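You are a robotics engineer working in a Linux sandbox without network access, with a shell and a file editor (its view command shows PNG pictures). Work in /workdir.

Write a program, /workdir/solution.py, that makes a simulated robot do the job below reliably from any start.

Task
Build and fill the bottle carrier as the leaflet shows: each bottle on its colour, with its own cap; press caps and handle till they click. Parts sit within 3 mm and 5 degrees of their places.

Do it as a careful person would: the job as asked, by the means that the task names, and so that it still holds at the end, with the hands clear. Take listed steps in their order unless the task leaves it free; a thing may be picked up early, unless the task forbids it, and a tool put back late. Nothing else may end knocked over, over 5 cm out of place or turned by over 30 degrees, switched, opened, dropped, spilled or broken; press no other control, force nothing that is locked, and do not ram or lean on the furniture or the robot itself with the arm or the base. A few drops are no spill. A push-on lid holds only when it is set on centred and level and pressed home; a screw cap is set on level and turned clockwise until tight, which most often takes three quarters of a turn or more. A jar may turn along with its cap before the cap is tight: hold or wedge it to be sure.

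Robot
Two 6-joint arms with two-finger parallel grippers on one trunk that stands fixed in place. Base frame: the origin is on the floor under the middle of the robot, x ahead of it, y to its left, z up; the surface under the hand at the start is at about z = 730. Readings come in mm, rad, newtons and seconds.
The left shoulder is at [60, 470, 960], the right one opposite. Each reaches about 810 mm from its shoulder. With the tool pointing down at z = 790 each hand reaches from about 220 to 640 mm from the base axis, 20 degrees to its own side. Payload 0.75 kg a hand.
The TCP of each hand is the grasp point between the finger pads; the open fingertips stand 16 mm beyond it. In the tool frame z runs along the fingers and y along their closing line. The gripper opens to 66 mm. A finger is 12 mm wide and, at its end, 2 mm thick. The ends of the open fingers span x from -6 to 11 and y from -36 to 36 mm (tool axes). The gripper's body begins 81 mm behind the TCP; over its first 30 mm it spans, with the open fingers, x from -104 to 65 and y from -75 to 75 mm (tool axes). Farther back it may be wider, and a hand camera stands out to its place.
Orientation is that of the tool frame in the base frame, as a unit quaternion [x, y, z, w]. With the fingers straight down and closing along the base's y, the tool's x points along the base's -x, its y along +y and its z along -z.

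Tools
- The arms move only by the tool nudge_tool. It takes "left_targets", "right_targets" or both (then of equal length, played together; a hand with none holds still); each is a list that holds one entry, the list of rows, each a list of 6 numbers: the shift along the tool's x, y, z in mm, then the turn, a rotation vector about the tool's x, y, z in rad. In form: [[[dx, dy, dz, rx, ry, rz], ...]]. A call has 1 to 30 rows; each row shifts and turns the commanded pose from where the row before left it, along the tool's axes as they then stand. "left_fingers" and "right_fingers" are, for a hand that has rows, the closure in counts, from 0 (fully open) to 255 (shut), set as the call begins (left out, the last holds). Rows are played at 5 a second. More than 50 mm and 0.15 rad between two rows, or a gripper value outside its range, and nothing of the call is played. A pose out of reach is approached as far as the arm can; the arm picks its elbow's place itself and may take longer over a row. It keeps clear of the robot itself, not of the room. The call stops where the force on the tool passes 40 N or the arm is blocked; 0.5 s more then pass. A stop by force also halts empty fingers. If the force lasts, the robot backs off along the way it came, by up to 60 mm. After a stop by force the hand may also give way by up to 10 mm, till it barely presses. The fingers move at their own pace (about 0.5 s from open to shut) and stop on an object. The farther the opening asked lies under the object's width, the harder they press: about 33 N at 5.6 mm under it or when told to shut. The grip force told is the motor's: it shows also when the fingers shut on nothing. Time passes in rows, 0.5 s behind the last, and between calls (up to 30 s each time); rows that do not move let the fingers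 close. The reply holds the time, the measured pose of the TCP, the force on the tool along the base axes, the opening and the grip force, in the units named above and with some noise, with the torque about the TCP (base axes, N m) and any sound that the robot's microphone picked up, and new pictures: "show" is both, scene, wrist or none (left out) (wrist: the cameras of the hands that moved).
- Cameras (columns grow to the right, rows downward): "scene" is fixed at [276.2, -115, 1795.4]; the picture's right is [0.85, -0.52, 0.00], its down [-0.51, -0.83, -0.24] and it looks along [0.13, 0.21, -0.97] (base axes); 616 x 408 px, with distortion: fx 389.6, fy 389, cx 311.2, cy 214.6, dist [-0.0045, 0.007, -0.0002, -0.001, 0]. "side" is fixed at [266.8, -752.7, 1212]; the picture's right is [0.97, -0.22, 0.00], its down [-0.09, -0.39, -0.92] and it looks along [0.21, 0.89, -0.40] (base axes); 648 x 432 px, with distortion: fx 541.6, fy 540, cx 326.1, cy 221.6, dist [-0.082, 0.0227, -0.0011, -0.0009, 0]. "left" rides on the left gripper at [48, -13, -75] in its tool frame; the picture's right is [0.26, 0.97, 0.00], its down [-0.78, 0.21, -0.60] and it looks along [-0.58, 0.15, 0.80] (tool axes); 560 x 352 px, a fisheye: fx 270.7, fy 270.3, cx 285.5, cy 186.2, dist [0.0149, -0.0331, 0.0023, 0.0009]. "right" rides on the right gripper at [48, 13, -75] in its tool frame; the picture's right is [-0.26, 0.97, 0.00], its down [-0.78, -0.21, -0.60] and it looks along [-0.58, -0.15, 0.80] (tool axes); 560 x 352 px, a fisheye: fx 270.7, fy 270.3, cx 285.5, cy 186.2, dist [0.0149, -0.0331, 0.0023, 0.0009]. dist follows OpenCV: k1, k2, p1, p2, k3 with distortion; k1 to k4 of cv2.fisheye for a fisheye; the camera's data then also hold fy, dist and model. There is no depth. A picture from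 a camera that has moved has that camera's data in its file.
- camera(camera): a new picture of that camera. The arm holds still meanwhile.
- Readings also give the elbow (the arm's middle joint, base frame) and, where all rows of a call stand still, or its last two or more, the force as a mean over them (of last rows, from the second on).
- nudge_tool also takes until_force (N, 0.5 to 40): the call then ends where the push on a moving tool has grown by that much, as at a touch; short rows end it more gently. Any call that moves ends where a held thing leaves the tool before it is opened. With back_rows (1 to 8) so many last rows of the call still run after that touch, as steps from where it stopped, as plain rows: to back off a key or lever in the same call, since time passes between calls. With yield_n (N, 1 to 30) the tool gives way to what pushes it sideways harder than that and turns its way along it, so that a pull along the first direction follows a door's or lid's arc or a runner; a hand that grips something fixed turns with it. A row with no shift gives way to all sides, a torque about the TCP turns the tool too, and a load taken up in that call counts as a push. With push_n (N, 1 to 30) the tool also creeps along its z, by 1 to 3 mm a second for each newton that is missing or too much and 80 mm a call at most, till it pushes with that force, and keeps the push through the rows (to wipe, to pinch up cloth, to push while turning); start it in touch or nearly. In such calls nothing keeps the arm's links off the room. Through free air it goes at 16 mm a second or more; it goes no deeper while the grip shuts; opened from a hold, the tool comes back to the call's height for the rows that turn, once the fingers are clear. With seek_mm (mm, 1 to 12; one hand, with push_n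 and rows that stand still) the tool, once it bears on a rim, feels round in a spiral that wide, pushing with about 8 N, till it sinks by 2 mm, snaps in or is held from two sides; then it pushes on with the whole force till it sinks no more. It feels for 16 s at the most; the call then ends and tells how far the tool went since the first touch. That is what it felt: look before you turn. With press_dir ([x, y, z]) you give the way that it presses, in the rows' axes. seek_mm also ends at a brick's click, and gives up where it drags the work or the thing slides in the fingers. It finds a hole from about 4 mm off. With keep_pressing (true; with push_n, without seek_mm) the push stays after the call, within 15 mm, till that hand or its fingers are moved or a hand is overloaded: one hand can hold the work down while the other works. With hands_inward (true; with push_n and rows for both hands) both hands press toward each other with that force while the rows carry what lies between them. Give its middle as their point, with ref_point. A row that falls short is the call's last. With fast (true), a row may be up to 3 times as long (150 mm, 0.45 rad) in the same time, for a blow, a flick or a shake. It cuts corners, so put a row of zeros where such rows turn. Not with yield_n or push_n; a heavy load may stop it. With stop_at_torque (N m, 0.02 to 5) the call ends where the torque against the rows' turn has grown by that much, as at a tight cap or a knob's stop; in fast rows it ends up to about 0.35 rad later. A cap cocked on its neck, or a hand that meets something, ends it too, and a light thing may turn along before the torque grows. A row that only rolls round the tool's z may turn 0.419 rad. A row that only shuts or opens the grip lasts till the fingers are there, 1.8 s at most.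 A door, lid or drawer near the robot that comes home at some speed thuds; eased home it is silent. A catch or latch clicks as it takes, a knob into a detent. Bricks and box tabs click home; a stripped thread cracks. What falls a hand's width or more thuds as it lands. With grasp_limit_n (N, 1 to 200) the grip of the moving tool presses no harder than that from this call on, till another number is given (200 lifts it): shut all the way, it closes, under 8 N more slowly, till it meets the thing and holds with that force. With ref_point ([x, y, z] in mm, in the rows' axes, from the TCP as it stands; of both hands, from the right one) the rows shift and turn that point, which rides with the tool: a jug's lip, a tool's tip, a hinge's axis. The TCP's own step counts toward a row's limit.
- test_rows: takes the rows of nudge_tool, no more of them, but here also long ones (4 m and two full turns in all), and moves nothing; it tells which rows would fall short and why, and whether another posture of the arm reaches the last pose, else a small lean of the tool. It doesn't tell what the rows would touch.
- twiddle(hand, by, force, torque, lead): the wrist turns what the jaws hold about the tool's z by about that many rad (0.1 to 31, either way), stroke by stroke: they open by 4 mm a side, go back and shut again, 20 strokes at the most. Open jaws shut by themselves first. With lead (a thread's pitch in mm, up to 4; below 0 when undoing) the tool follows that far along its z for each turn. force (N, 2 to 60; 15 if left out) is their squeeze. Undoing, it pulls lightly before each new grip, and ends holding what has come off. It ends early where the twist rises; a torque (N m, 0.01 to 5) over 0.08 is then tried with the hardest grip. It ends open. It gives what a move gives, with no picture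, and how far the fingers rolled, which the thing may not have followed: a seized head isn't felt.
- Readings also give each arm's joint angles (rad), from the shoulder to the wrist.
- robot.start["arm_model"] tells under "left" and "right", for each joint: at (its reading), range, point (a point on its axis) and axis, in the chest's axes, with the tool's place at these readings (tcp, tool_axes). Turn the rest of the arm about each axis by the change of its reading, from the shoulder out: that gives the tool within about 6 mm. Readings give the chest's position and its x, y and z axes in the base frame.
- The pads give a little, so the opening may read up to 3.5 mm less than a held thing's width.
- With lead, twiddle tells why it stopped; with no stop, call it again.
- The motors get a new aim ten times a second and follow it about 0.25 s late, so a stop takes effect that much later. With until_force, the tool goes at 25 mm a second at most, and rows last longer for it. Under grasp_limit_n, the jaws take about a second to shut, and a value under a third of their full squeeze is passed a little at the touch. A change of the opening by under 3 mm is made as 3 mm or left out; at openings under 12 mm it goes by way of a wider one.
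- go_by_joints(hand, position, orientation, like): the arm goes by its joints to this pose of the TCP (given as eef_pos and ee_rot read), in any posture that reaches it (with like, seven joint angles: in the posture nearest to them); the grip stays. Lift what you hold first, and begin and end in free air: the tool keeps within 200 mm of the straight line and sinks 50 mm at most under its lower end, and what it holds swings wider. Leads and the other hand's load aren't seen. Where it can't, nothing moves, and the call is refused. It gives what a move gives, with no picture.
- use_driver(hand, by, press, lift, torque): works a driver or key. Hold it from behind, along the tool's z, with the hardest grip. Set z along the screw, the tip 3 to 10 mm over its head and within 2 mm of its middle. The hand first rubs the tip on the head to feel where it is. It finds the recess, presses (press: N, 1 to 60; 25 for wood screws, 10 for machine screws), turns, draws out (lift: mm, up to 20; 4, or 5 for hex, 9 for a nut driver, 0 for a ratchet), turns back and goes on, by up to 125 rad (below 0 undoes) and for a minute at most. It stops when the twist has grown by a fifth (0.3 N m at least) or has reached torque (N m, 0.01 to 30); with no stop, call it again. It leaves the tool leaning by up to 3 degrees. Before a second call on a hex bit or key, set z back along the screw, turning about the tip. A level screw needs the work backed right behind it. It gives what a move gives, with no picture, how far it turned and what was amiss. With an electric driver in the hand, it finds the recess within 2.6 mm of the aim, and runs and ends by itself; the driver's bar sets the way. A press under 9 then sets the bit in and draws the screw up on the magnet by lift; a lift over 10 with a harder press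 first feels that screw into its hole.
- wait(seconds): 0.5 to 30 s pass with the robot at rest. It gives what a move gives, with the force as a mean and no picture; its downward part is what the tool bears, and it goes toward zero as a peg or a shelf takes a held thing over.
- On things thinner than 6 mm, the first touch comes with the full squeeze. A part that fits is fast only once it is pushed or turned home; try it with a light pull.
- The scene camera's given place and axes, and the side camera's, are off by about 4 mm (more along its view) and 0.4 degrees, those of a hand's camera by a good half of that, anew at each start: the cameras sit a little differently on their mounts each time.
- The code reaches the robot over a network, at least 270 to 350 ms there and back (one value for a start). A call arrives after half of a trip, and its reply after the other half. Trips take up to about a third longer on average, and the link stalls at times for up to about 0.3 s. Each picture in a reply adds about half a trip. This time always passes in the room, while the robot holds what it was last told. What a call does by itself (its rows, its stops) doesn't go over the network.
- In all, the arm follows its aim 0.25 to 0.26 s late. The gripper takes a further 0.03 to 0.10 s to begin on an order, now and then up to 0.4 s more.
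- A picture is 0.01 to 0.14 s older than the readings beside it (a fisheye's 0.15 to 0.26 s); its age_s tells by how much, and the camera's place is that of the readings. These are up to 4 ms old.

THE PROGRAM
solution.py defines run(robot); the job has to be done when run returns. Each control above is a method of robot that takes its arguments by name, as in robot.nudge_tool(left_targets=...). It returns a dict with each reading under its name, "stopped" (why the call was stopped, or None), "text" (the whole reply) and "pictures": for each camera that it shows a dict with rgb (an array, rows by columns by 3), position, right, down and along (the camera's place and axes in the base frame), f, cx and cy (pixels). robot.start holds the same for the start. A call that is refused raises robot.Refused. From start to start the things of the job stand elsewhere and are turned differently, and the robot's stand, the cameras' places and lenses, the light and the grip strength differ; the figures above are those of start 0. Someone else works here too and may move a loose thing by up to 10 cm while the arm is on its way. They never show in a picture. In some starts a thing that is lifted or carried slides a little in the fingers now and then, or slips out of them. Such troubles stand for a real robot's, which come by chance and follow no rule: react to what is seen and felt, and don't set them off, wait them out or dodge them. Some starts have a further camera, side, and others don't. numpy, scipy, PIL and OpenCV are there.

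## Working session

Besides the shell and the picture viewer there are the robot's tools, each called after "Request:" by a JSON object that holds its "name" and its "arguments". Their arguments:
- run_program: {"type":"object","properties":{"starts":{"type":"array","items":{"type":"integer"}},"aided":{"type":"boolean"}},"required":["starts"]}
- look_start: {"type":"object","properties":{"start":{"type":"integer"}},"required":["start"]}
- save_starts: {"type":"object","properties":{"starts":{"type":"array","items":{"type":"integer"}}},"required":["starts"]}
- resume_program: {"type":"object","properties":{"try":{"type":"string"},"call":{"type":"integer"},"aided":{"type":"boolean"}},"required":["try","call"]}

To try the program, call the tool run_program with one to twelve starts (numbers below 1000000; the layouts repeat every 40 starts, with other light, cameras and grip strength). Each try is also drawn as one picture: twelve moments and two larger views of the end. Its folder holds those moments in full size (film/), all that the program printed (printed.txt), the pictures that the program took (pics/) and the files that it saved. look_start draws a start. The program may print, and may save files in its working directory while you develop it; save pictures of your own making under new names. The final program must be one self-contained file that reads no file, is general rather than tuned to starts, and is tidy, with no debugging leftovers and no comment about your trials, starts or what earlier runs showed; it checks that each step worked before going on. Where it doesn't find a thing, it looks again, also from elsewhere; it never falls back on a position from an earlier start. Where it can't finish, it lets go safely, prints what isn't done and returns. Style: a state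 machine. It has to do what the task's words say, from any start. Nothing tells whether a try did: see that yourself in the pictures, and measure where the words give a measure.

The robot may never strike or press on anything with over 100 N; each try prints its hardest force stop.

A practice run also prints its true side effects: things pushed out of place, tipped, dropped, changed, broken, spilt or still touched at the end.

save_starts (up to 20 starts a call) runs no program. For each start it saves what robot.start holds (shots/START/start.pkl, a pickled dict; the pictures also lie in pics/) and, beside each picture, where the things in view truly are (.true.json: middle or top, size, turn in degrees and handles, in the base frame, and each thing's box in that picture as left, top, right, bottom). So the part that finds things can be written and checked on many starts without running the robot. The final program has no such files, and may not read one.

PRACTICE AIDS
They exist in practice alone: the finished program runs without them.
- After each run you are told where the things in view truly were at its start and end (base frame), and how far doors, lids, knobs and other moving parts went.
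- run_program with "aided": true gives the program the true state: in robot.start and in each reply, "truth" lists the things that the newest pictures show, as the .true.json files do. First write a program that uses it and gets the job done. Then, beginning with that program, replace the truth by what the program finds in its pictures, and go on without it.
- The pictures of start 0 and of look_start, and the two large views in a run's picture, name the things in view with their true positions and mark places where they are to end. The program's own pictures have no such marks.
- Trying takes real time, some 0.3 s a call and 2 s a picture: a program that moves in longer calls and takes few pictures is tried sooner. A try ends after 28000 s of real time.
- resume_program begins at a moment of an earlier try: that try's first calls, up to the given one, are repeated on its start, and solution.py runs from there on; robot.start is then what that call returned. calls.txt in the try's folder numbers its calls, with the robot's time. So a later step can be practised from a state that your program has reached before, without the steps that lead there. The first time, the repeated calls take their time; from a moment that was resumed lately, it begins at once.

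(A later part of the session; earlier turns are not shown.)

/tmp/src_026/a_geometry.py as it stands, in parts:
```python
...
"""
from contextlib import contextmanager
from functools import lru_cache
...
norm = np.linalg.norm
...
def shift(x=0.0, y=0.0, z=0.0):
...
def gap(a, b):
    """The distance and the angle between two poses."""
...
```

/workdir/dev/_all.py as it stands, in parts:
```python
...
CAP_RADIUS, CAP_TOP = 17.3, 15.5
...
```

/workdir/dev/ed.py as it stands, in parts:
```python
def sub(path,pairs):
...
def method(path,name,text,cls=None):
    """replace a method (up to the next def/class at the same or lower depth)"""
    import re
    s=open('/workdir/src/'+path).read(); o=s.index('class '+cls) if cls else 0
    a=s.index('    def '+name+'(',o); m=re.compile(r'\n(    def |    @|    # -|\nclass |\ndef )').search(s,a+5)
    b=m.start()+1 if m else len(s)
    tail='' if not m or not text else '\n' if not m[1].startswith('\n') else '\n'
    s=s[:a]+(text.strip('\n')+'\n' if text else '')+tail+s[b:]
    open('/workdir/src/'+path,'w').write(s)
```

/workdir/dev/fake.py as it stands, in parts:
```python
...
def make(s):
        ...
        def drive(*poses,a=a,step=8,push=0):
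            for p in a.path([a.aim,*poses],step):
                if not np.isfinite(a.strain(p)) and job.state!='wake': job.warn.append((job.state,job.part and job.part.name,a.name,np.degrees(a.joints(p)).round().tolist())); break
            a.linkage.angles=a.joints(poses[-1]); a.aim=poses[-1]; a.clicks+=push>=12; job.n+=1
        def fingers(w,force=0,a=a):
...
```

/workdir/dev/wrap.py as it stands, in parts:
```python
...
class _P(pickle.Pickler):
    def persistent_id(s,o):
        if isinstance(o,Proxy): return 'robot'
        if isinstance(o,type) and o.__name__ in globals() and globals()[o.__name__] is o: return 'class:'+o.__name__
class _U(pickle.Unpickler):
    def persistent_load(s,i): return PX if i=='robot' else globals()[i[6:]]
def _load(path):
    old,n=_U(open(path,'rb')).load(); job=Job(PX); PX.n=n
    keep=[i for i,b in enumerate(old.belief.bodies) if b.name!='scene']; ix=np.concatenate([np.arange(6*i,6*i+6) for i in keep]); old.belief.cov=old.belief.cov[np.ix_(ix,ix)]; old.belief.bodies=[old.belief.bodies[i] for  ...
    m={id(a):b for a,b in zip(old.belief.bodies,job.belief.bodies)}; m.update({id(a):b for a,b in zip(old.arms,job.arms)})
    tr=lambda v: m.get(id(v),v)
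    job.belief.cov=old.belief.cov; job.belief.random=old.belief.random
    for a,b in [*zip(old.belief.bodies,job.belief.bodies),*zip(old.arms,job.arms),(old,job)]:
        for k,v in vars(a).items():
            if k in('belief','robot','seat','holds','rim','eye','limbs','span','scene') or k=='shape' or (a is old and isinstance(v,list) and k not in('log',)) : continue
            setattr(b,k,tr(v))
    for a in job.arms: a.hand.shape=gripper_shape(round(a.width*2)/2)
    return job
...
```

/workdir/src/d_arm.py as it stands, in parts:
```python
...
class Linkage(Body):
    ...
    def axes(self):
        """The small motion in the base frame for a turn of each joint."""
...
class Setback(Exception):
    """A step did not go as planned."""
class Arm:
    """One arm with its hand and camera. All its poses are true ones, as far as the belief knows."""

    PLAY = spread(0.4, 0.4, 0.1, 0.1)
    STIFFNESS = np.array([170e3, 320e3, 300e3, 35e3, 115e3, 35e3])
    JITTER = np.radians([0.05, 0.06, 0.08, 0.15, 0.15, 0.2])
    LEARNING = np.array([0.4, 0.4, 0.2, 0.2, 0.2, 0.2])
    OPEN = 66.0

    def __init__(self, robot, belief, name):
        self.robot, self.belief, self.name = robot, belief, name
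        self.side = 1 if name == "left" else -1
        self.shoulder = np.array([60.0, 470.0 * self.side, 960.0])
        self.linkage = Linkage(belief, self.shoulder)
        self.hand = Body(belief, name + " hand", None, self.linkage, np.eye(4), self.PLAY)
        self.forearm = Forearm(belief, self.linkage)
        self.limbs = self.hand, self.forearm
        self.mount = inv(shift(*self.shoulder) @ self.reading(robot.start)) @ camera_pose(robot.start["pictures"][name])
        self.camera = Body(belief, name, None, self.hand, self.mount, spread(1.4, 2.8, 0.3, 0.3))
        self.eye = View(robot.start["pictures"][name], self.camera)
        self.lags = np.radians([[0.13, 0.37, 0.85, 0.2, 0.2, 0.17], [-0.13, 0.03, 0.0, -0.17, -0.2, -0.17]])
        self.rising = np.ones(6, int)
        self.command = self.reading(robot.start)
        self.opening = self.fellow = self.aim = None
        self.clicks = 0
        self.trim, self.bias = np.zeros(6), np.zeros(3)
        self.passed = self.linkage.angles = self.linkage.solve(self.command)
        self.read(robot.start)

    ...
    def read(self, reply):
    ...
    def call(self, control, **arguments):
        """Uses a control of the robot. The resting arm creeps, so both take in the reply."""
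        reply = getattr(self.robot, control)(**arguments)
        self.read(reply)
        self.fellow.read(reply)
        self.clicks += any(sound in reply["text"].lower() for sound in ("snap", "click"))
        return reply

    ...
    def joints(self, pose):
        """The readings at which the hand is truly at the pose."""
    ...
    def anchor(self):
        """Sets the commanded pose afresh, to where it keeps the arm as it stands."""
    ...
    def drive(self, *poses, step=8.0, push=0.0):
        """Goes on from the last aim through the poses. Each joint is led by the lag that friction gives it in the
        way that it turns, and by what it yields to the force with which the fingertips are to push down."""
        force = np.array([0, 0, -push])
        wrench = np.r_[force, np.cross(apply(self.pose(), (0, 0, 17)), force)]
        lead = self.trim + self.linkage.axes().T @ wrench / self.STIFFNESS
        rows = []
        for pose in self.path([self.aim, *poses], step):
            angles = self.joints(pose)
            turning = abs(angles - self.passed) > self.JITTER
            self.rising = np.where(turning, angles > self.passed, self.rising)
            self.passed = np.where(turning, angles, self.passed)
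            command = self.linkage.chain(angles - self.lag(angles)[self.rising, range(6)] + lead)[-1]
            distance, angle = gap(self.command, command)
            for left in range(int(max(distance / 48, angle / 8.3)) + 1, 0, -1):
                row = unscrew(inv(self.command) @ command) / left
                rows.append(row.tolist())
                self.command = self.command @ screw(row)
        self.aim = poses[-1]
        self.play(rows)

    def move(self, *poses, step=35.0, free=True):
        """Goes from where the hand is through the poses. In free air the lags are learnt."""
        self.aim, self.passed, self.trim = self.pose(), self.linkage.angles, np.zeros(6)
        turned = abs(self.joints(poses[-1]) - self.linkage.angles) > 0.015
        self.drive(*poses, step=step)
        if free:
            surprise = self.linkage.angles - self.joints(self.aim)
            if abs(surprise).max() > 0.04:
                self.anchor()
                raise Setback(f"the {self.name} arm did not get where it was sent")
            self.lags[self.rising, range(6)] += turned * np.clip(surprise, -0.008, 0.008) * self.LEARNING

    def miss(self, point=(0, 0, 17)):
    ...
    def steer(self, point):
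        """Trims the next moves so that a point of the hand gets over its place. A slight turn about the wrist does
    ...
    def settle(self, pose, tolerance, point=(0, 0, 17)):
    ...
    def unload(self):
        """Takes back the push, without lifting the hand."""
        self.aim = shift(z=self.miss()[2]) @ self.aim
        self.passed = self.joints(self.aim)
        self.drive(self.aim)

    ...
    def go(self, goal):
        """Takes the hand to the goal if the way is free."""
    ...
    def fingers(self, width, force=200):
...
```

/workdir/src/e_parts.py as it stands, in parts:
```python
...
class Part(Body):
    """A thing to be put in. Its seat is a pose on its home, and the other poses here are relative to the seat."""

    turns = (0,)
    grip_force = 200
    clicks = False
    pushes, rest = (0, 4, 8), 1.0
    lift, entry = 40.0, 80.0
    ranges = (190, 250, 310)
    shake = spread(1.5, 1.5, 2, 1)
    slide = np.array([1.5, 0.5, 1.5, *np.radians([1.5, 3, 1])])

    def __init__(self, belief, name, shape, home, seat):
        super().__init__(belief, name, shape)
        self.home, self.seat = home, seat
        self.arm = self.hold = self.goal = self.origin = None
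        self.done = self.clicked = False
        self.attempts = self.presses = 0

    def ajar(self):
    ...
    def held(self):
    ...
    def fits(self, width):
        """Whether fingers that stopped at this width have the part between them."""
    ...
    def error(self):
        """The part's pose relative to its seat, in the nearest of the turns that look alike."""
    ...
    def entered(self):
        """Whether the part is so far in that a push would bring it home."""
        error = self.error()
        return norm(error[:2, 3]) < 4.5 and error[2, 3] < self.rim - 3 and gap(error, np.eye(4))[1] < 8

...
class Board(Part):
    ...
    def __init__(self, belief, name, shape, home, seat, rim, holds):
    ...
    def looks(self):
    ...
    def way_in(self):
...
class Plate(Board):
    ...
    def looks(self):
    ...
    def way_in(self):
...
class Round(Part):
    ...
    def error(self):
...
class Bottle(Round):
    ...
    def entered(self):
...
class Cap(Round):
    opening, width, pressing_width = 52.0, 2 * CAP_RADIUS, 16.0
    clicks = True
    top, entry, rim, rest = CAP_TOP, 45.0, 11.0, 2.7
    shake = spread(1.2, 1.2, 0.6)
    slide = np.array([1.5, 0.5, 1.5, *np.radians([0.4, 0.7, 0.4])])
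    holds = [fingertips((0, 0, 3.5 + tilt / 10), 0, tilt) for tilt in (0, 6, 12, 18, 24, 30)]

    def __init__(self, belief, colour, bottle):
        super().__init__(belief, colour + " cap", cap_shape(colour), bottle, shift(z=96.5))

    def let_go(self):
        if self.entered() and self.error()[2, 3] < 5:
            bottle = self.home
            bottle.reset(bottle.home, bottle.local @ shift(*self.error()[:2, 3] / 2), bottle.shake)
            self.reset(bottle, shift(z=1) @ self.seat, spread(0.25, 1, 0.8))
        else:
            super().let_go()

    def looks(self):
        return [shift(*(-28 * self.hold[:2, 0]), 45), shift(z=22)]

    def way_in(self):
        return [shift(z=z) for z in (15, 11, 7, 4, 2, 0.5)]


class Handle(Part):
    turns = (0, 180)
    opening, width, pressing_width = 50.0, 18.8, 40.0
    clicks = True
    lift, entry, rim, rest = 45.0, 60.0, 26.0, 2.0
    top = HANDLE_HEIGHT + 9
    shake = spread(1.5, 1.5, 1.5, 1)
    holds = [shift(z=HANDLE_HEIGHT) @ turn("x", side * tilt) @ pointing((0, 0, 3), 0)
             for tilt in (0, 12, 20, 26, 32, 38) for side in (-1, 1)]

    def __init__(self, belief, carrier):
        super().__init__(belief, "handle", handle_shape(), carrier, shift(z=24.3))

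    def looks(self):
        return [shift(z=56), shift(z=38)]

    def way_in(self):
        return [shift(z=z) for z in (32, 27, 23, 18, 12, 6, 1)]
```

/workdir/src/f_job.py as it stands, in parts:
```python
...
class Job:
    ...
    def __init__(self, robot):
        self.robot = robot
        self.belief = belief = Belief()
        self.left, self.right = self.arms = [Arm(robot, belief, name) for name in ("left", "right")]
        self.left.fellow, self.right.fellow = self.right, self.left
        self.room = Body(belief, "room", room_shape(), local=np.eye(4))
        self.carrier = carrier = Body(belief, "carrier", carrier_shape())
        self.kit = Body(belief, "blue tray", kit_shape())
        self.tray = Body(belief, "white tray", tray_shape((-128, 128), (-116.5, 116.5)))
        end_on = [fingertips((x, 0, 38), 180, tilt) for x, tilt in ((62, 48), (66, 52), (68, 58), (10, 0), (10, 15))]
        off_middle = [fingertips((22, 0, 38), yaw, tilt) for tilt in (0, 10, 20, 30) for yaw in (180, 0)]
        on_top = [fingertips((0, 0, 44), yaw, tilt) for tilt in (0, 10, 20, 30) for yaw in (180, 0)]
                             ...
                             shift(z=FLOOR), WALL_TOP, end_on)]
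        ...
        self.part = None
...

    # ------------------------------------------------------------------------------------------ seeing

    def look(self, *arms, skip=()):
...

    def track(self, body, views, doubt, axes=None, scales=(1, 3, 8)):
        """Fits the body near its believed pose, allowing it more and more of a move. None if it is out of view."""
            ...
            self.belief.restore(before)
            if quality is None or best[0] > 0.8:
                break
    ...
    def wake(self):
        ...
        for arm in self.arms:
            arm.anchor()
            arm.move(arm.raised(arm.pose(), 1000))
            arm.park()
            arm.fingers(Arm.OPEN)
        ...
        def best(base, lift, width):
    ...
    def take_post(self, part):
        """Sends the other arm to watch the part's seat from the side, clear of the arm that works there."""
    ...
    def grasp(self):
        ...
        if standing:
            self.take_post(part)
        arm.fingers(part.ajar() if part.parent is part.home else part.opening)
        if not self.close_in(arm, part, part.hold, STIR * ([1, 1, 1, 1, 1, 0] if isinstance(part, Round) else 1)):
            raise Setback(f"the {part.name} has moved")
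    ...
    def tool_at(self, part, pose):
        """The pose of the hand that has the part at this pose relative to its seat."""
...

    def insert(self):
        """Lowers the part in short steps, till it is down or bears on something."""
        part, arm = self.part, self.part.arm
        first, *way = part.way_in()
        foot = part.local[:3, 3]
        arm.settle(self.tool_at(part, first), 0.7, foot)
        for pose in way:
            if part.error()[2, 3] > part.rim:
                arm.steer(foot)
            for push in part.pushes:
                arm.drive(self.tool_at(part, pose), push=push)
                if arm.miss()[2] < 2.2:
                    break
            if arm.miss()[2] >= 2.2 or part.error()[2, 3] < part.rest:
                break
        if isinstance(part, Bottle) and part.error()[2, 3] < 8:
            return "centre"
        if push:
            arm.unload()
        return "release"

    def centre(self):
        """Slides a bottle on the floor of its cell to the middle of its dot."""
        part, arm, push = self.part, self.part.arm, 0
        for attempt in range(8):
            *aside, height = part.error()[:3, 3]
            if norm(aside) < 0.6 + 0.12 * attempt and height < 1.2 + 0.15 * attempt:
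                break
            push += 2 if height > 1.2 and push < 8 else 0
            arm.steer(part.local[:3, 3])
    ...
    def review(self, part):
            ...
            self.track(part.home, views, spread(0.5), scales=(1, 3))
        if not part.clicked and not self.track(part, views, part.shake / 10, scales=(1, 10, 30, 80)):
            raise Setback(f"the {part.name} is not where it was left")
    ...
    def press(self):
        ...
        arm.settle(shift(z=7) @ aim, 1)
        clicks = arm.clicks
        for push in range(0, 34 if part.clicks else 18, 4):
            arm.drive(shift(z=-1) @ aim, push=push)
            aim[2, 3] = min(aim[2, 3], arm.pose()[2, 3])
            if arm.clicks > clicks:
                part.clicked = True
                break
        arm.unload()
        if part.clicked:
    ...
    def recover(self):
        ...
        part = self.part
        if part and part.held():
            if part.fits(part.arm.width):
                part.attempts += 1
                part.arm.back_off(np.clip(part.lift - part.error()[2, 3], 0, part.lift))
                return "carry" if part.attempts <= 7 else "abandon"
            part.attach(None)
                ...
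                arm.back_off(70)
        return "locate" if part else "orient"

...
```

View /tmp/m.png

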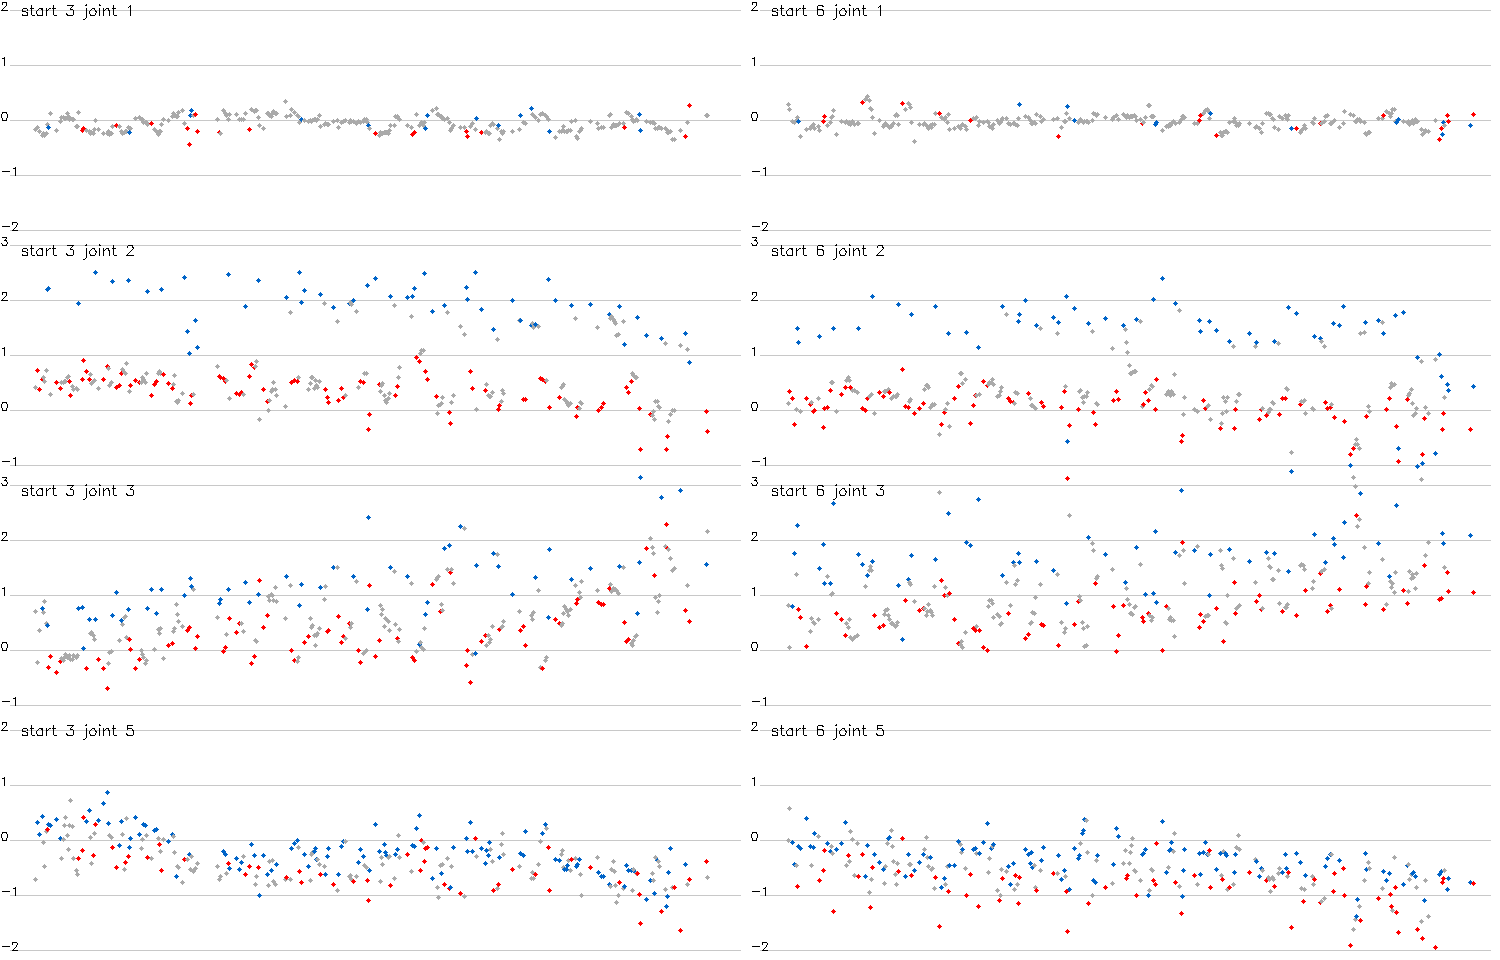

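```bash
cd /workdir/dev; python - <<'E'
from ed import *
A='d_arm.py'
sub(A,[
('''    JITTER = np.radians([0.05, 0.06, 0.08, 0.15, 0.15, 0.2])''','''    JITTER = np.radians([0.06, 0.15, 0.28, 0.15, 0.15, 0.2])'''),
('''    def __init__(self, robot, belief, name):
        self.robot, self.belief, self.name = robot, belief, name''','''    def __init__(self, robot, belief, name, hear):
        self.robot, self.belief, self.name, self.hear = robot, belief, name, hear'''),
('''        self.clicks = 0
''',''),
('''        self.clicks += any(sound in reply["text"].lower() for sound in ("snap", "click"))
''','''        self.force = reply[self.name + "_force"][2]
        self.hear(reply["text"])
'''),
('''        self.opening = self.fellow = self.aim = None''','''        self.opening = self.fellow = self.aim = self.force = None'''),
('''        lead = self.trim + self.linkage.axes().T @ wrench / self.STIFFNESS''','''        lead = self.linkage.axes().T @ wrench / self.STIFFNESS'''),
('''            angles = self.joints(pose)
            turning''','''            angles = self.joints(pose) + self.trim
            turning'''),
('''            surprise = self.linkage.angles - self.joints(self.aim)
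            if abs(surprise).max() > 0.04:
                self.anchor()
                raise Setback(f"the {self.name} arm did not get where it was sent")
''','''            if max(gap(self.pose(), self.aim) / np.array([20, 4])) > 1:
                self.anchor()
                raise Setback(f"the {self.name} arm did not get where it was sent")
            surprise = self.linkage.angles - self.joints(self.aim)
'''),
('''        self.passed = self.joints(self.aim)
''','''        self.passed = self.joints(self.aim) + self.trim
'''),
])
P='e_parts.py'
sub(P,[
('''    top, entry, rim, rest = CAP_TOP, 45.0, 11.0, 2.7''','''    top, entry, rim, rest, capture = CAP_TOP, 45.0, 9.0, 5.5, 2.0'''),
('''    pushes, rest = (0, 4, 8), 1.0''','''    pushes, rest, capture = (0, 4, 8), 1.0, np.inf'''),
('''        if self.entered() and self.error()[2, 3] < 5:
            bottle = self.home''','''        if norm(self.error()[:2, 3]) < 8 and self.error()[2, 3] < 7.5:
            bottle = self.home'''),
('''for z in (15, 11, 7, 4, 2, 0.5)]''','''for z in (17, 13.5, 10.5, 7.5, 4.5, 2)]'''),
('''        return norm(error[:2, 3]) < 4.5 and error[2, 3] < self.rim - 3 and''','''        return norm(error[:2, 3]) < 4.5 and error[2, 3] < self.rim - 1.5 and'''),
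('''    lift, entry, rim, rest = 45.0, 60.0, 26.0, 2.0''','''    lift, entry, rim, rest, capture = 45.0, 60.0, 23.5, 2.0, 3.0'''),
])
F='f_job.py'
sub(F,[
('''[Arm(robot, belief, name) for name in ("left", "right")]''','''[Arm(robot, belief, name, self.hear) for name in ("left", "right")]'''),
('''    # ------------------------------------------------------------------------------------------ seeing
''','''    def hear(self, text):
        """Notes whether the part in work has clicked home or popped off again."""
        sounds = re.findall(r"\\b(snap|click|pop)", text)
        if sounds and self.part and self.part.clicks:
            self.part.done = self.part.clicked = sounds[-1] != "pop"

    # ------------------------------------------------------------------------------------------ seeing
'''),
('''    def track(self, body, views, doubt, axes=None, scales=(1, 3, 8)):''','''    def track(self, body, views, doubt, axes=None, scales=(1, 3, 8), enough=0.8):'''),
('''            if quality is None or best[0] > 0.8:''','''            if quality is None or best[0] > enough:'''),
('''scales=(1, 10, 30, 80)):''','''scales=(1, 10, 30, 80), enough=0.6):'''),
('''        arm.fingers(part.ajar() if part.parent is part.home else part.opening)
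''','''        arm.anchor()
        arm.fingers(part.ajar() if part.parent is part.home else part.opening)
'''),
('''                self.take_post(part)
            else:''','''                self.take_post(part)
                arm.anchor()
            else:'''),
('''        if part and part.held():
            if part.fits(part.arm.width):
''','''        if part and part.held():
            if part.clicked:
                return "release"
            if part.fits(part.arm.width):
'''),
('''        return "locate" if part else "orient"''','''        return "orient" if part is None else "choose" if part.clicked else "locate"'''),
])
sub('a_geometry.py',[('from contextlib import','import re\nfrom contextlib import')])
method(F,'insert','''
    def insert(self):
        """Lowers the part in short steps, till it is down or bears on something. One that strays from its line
        before it has entered is raised for another go."""
        part, arm = self.part, self.part.arm
        first, *way = part.way_in()
        foot = part.local[:3, 3]
        arm.settle(self.tool_at(part, first), 0.8, foot)
        for pose in way:
            for push in part.pushes:
                height = part.error()[2, 3]
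                if height > part.rim and not push:
                    arm.steer(foot)
                arm.drive(self.tool_at(part, pose), push=push)
                at_rim = height > part.rim and (part.error()[2, 3] < part.rim + 2 or arm.miss()[2] > 2.2)
                if at_rim and norm(arm.miss(foot)[:2]) > part.capture + 0.4 * part.strays:
                    part.strays += 1
                    arm.move(self.tool_at(part, part.looks()[-1]))
                    return "insert"
                if arm.miss()[2] < 2.2 or part.error()[2, 3] < part.rest:
                    break
            if arm.miss()[2] >= 2.2 or part.error()[2, 3] < part.rest:
                break
        if isinstance(part, Bottle) and part.error()[2, 3] < 8:
            return "centre"
        if push:
            arm.unload()
        return "release"
''')
sub(P,[('''        self.attempts = self.presses = 0''','''        self.attempts = self.presses = self.strays = 0''')])
sub(F,[('''        clicks = arm.clicks
        for push in range(0, 34 if part.clicks else 18, 4):
            arm.drive(shift(z=-1) @ aim, push=push)
            aim[2, 3] = min(aim[2, 3], arm.pose()[2, 3])
            if arm.clicks > clicks:
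                part.clicked = True
                break
''','''        for push in range(0, 56 if part.clicks else 20, 4):
            arm.drive(shift(z=-1) @ aim, push=push)
            aim[2, 3] = min(aim[2, 3], arm.pose()[2, 3])
            if part.clicked or arm.force > 32:
                break
''')])
s=open('wrap.py').read()
s=s.replace("'span','scene')","'span','scene','hear')").replace("        if isinstance(o,Proxy): return 'robot'\n","        if isinstance(o,Proxy): return 'robot'\n        if type(o).__name__=='method': return 'robot'\n")
open('wrap.py','w').write(s)
s=open('fake.py').read()
s=s.replace("a.clicks+=push>=12;","a.force=0; job.hear('snap' if push>=12 else '');")
open('fake.py','w').write(s)
E
cd ..; OMP_NUM_THREADS=1 python dev/fake.py "[7]"; python dev/mont.py /tmp/m.png 2 0.9 runs/027_start2/ov/0423l.jpg runs/027_start2/ov/0441l.jpg runs/027_start2/ov/0436l.jpg runs/027_start2/ov/0439l.jpg
```

```text
The carrier is built and filled.
7 29s [306.  24. -90.] [306.  24. -90.] loR48/2 shR10/10 shR0/10 naR0/6 grL18/4 puL14/6 orL8/6 yeL14/6 reL0/7 blL0/7 reL0/6 orL0/6 yeL6/6 blL0/6 puL0/6 grL0/2 haR20/30 []
```

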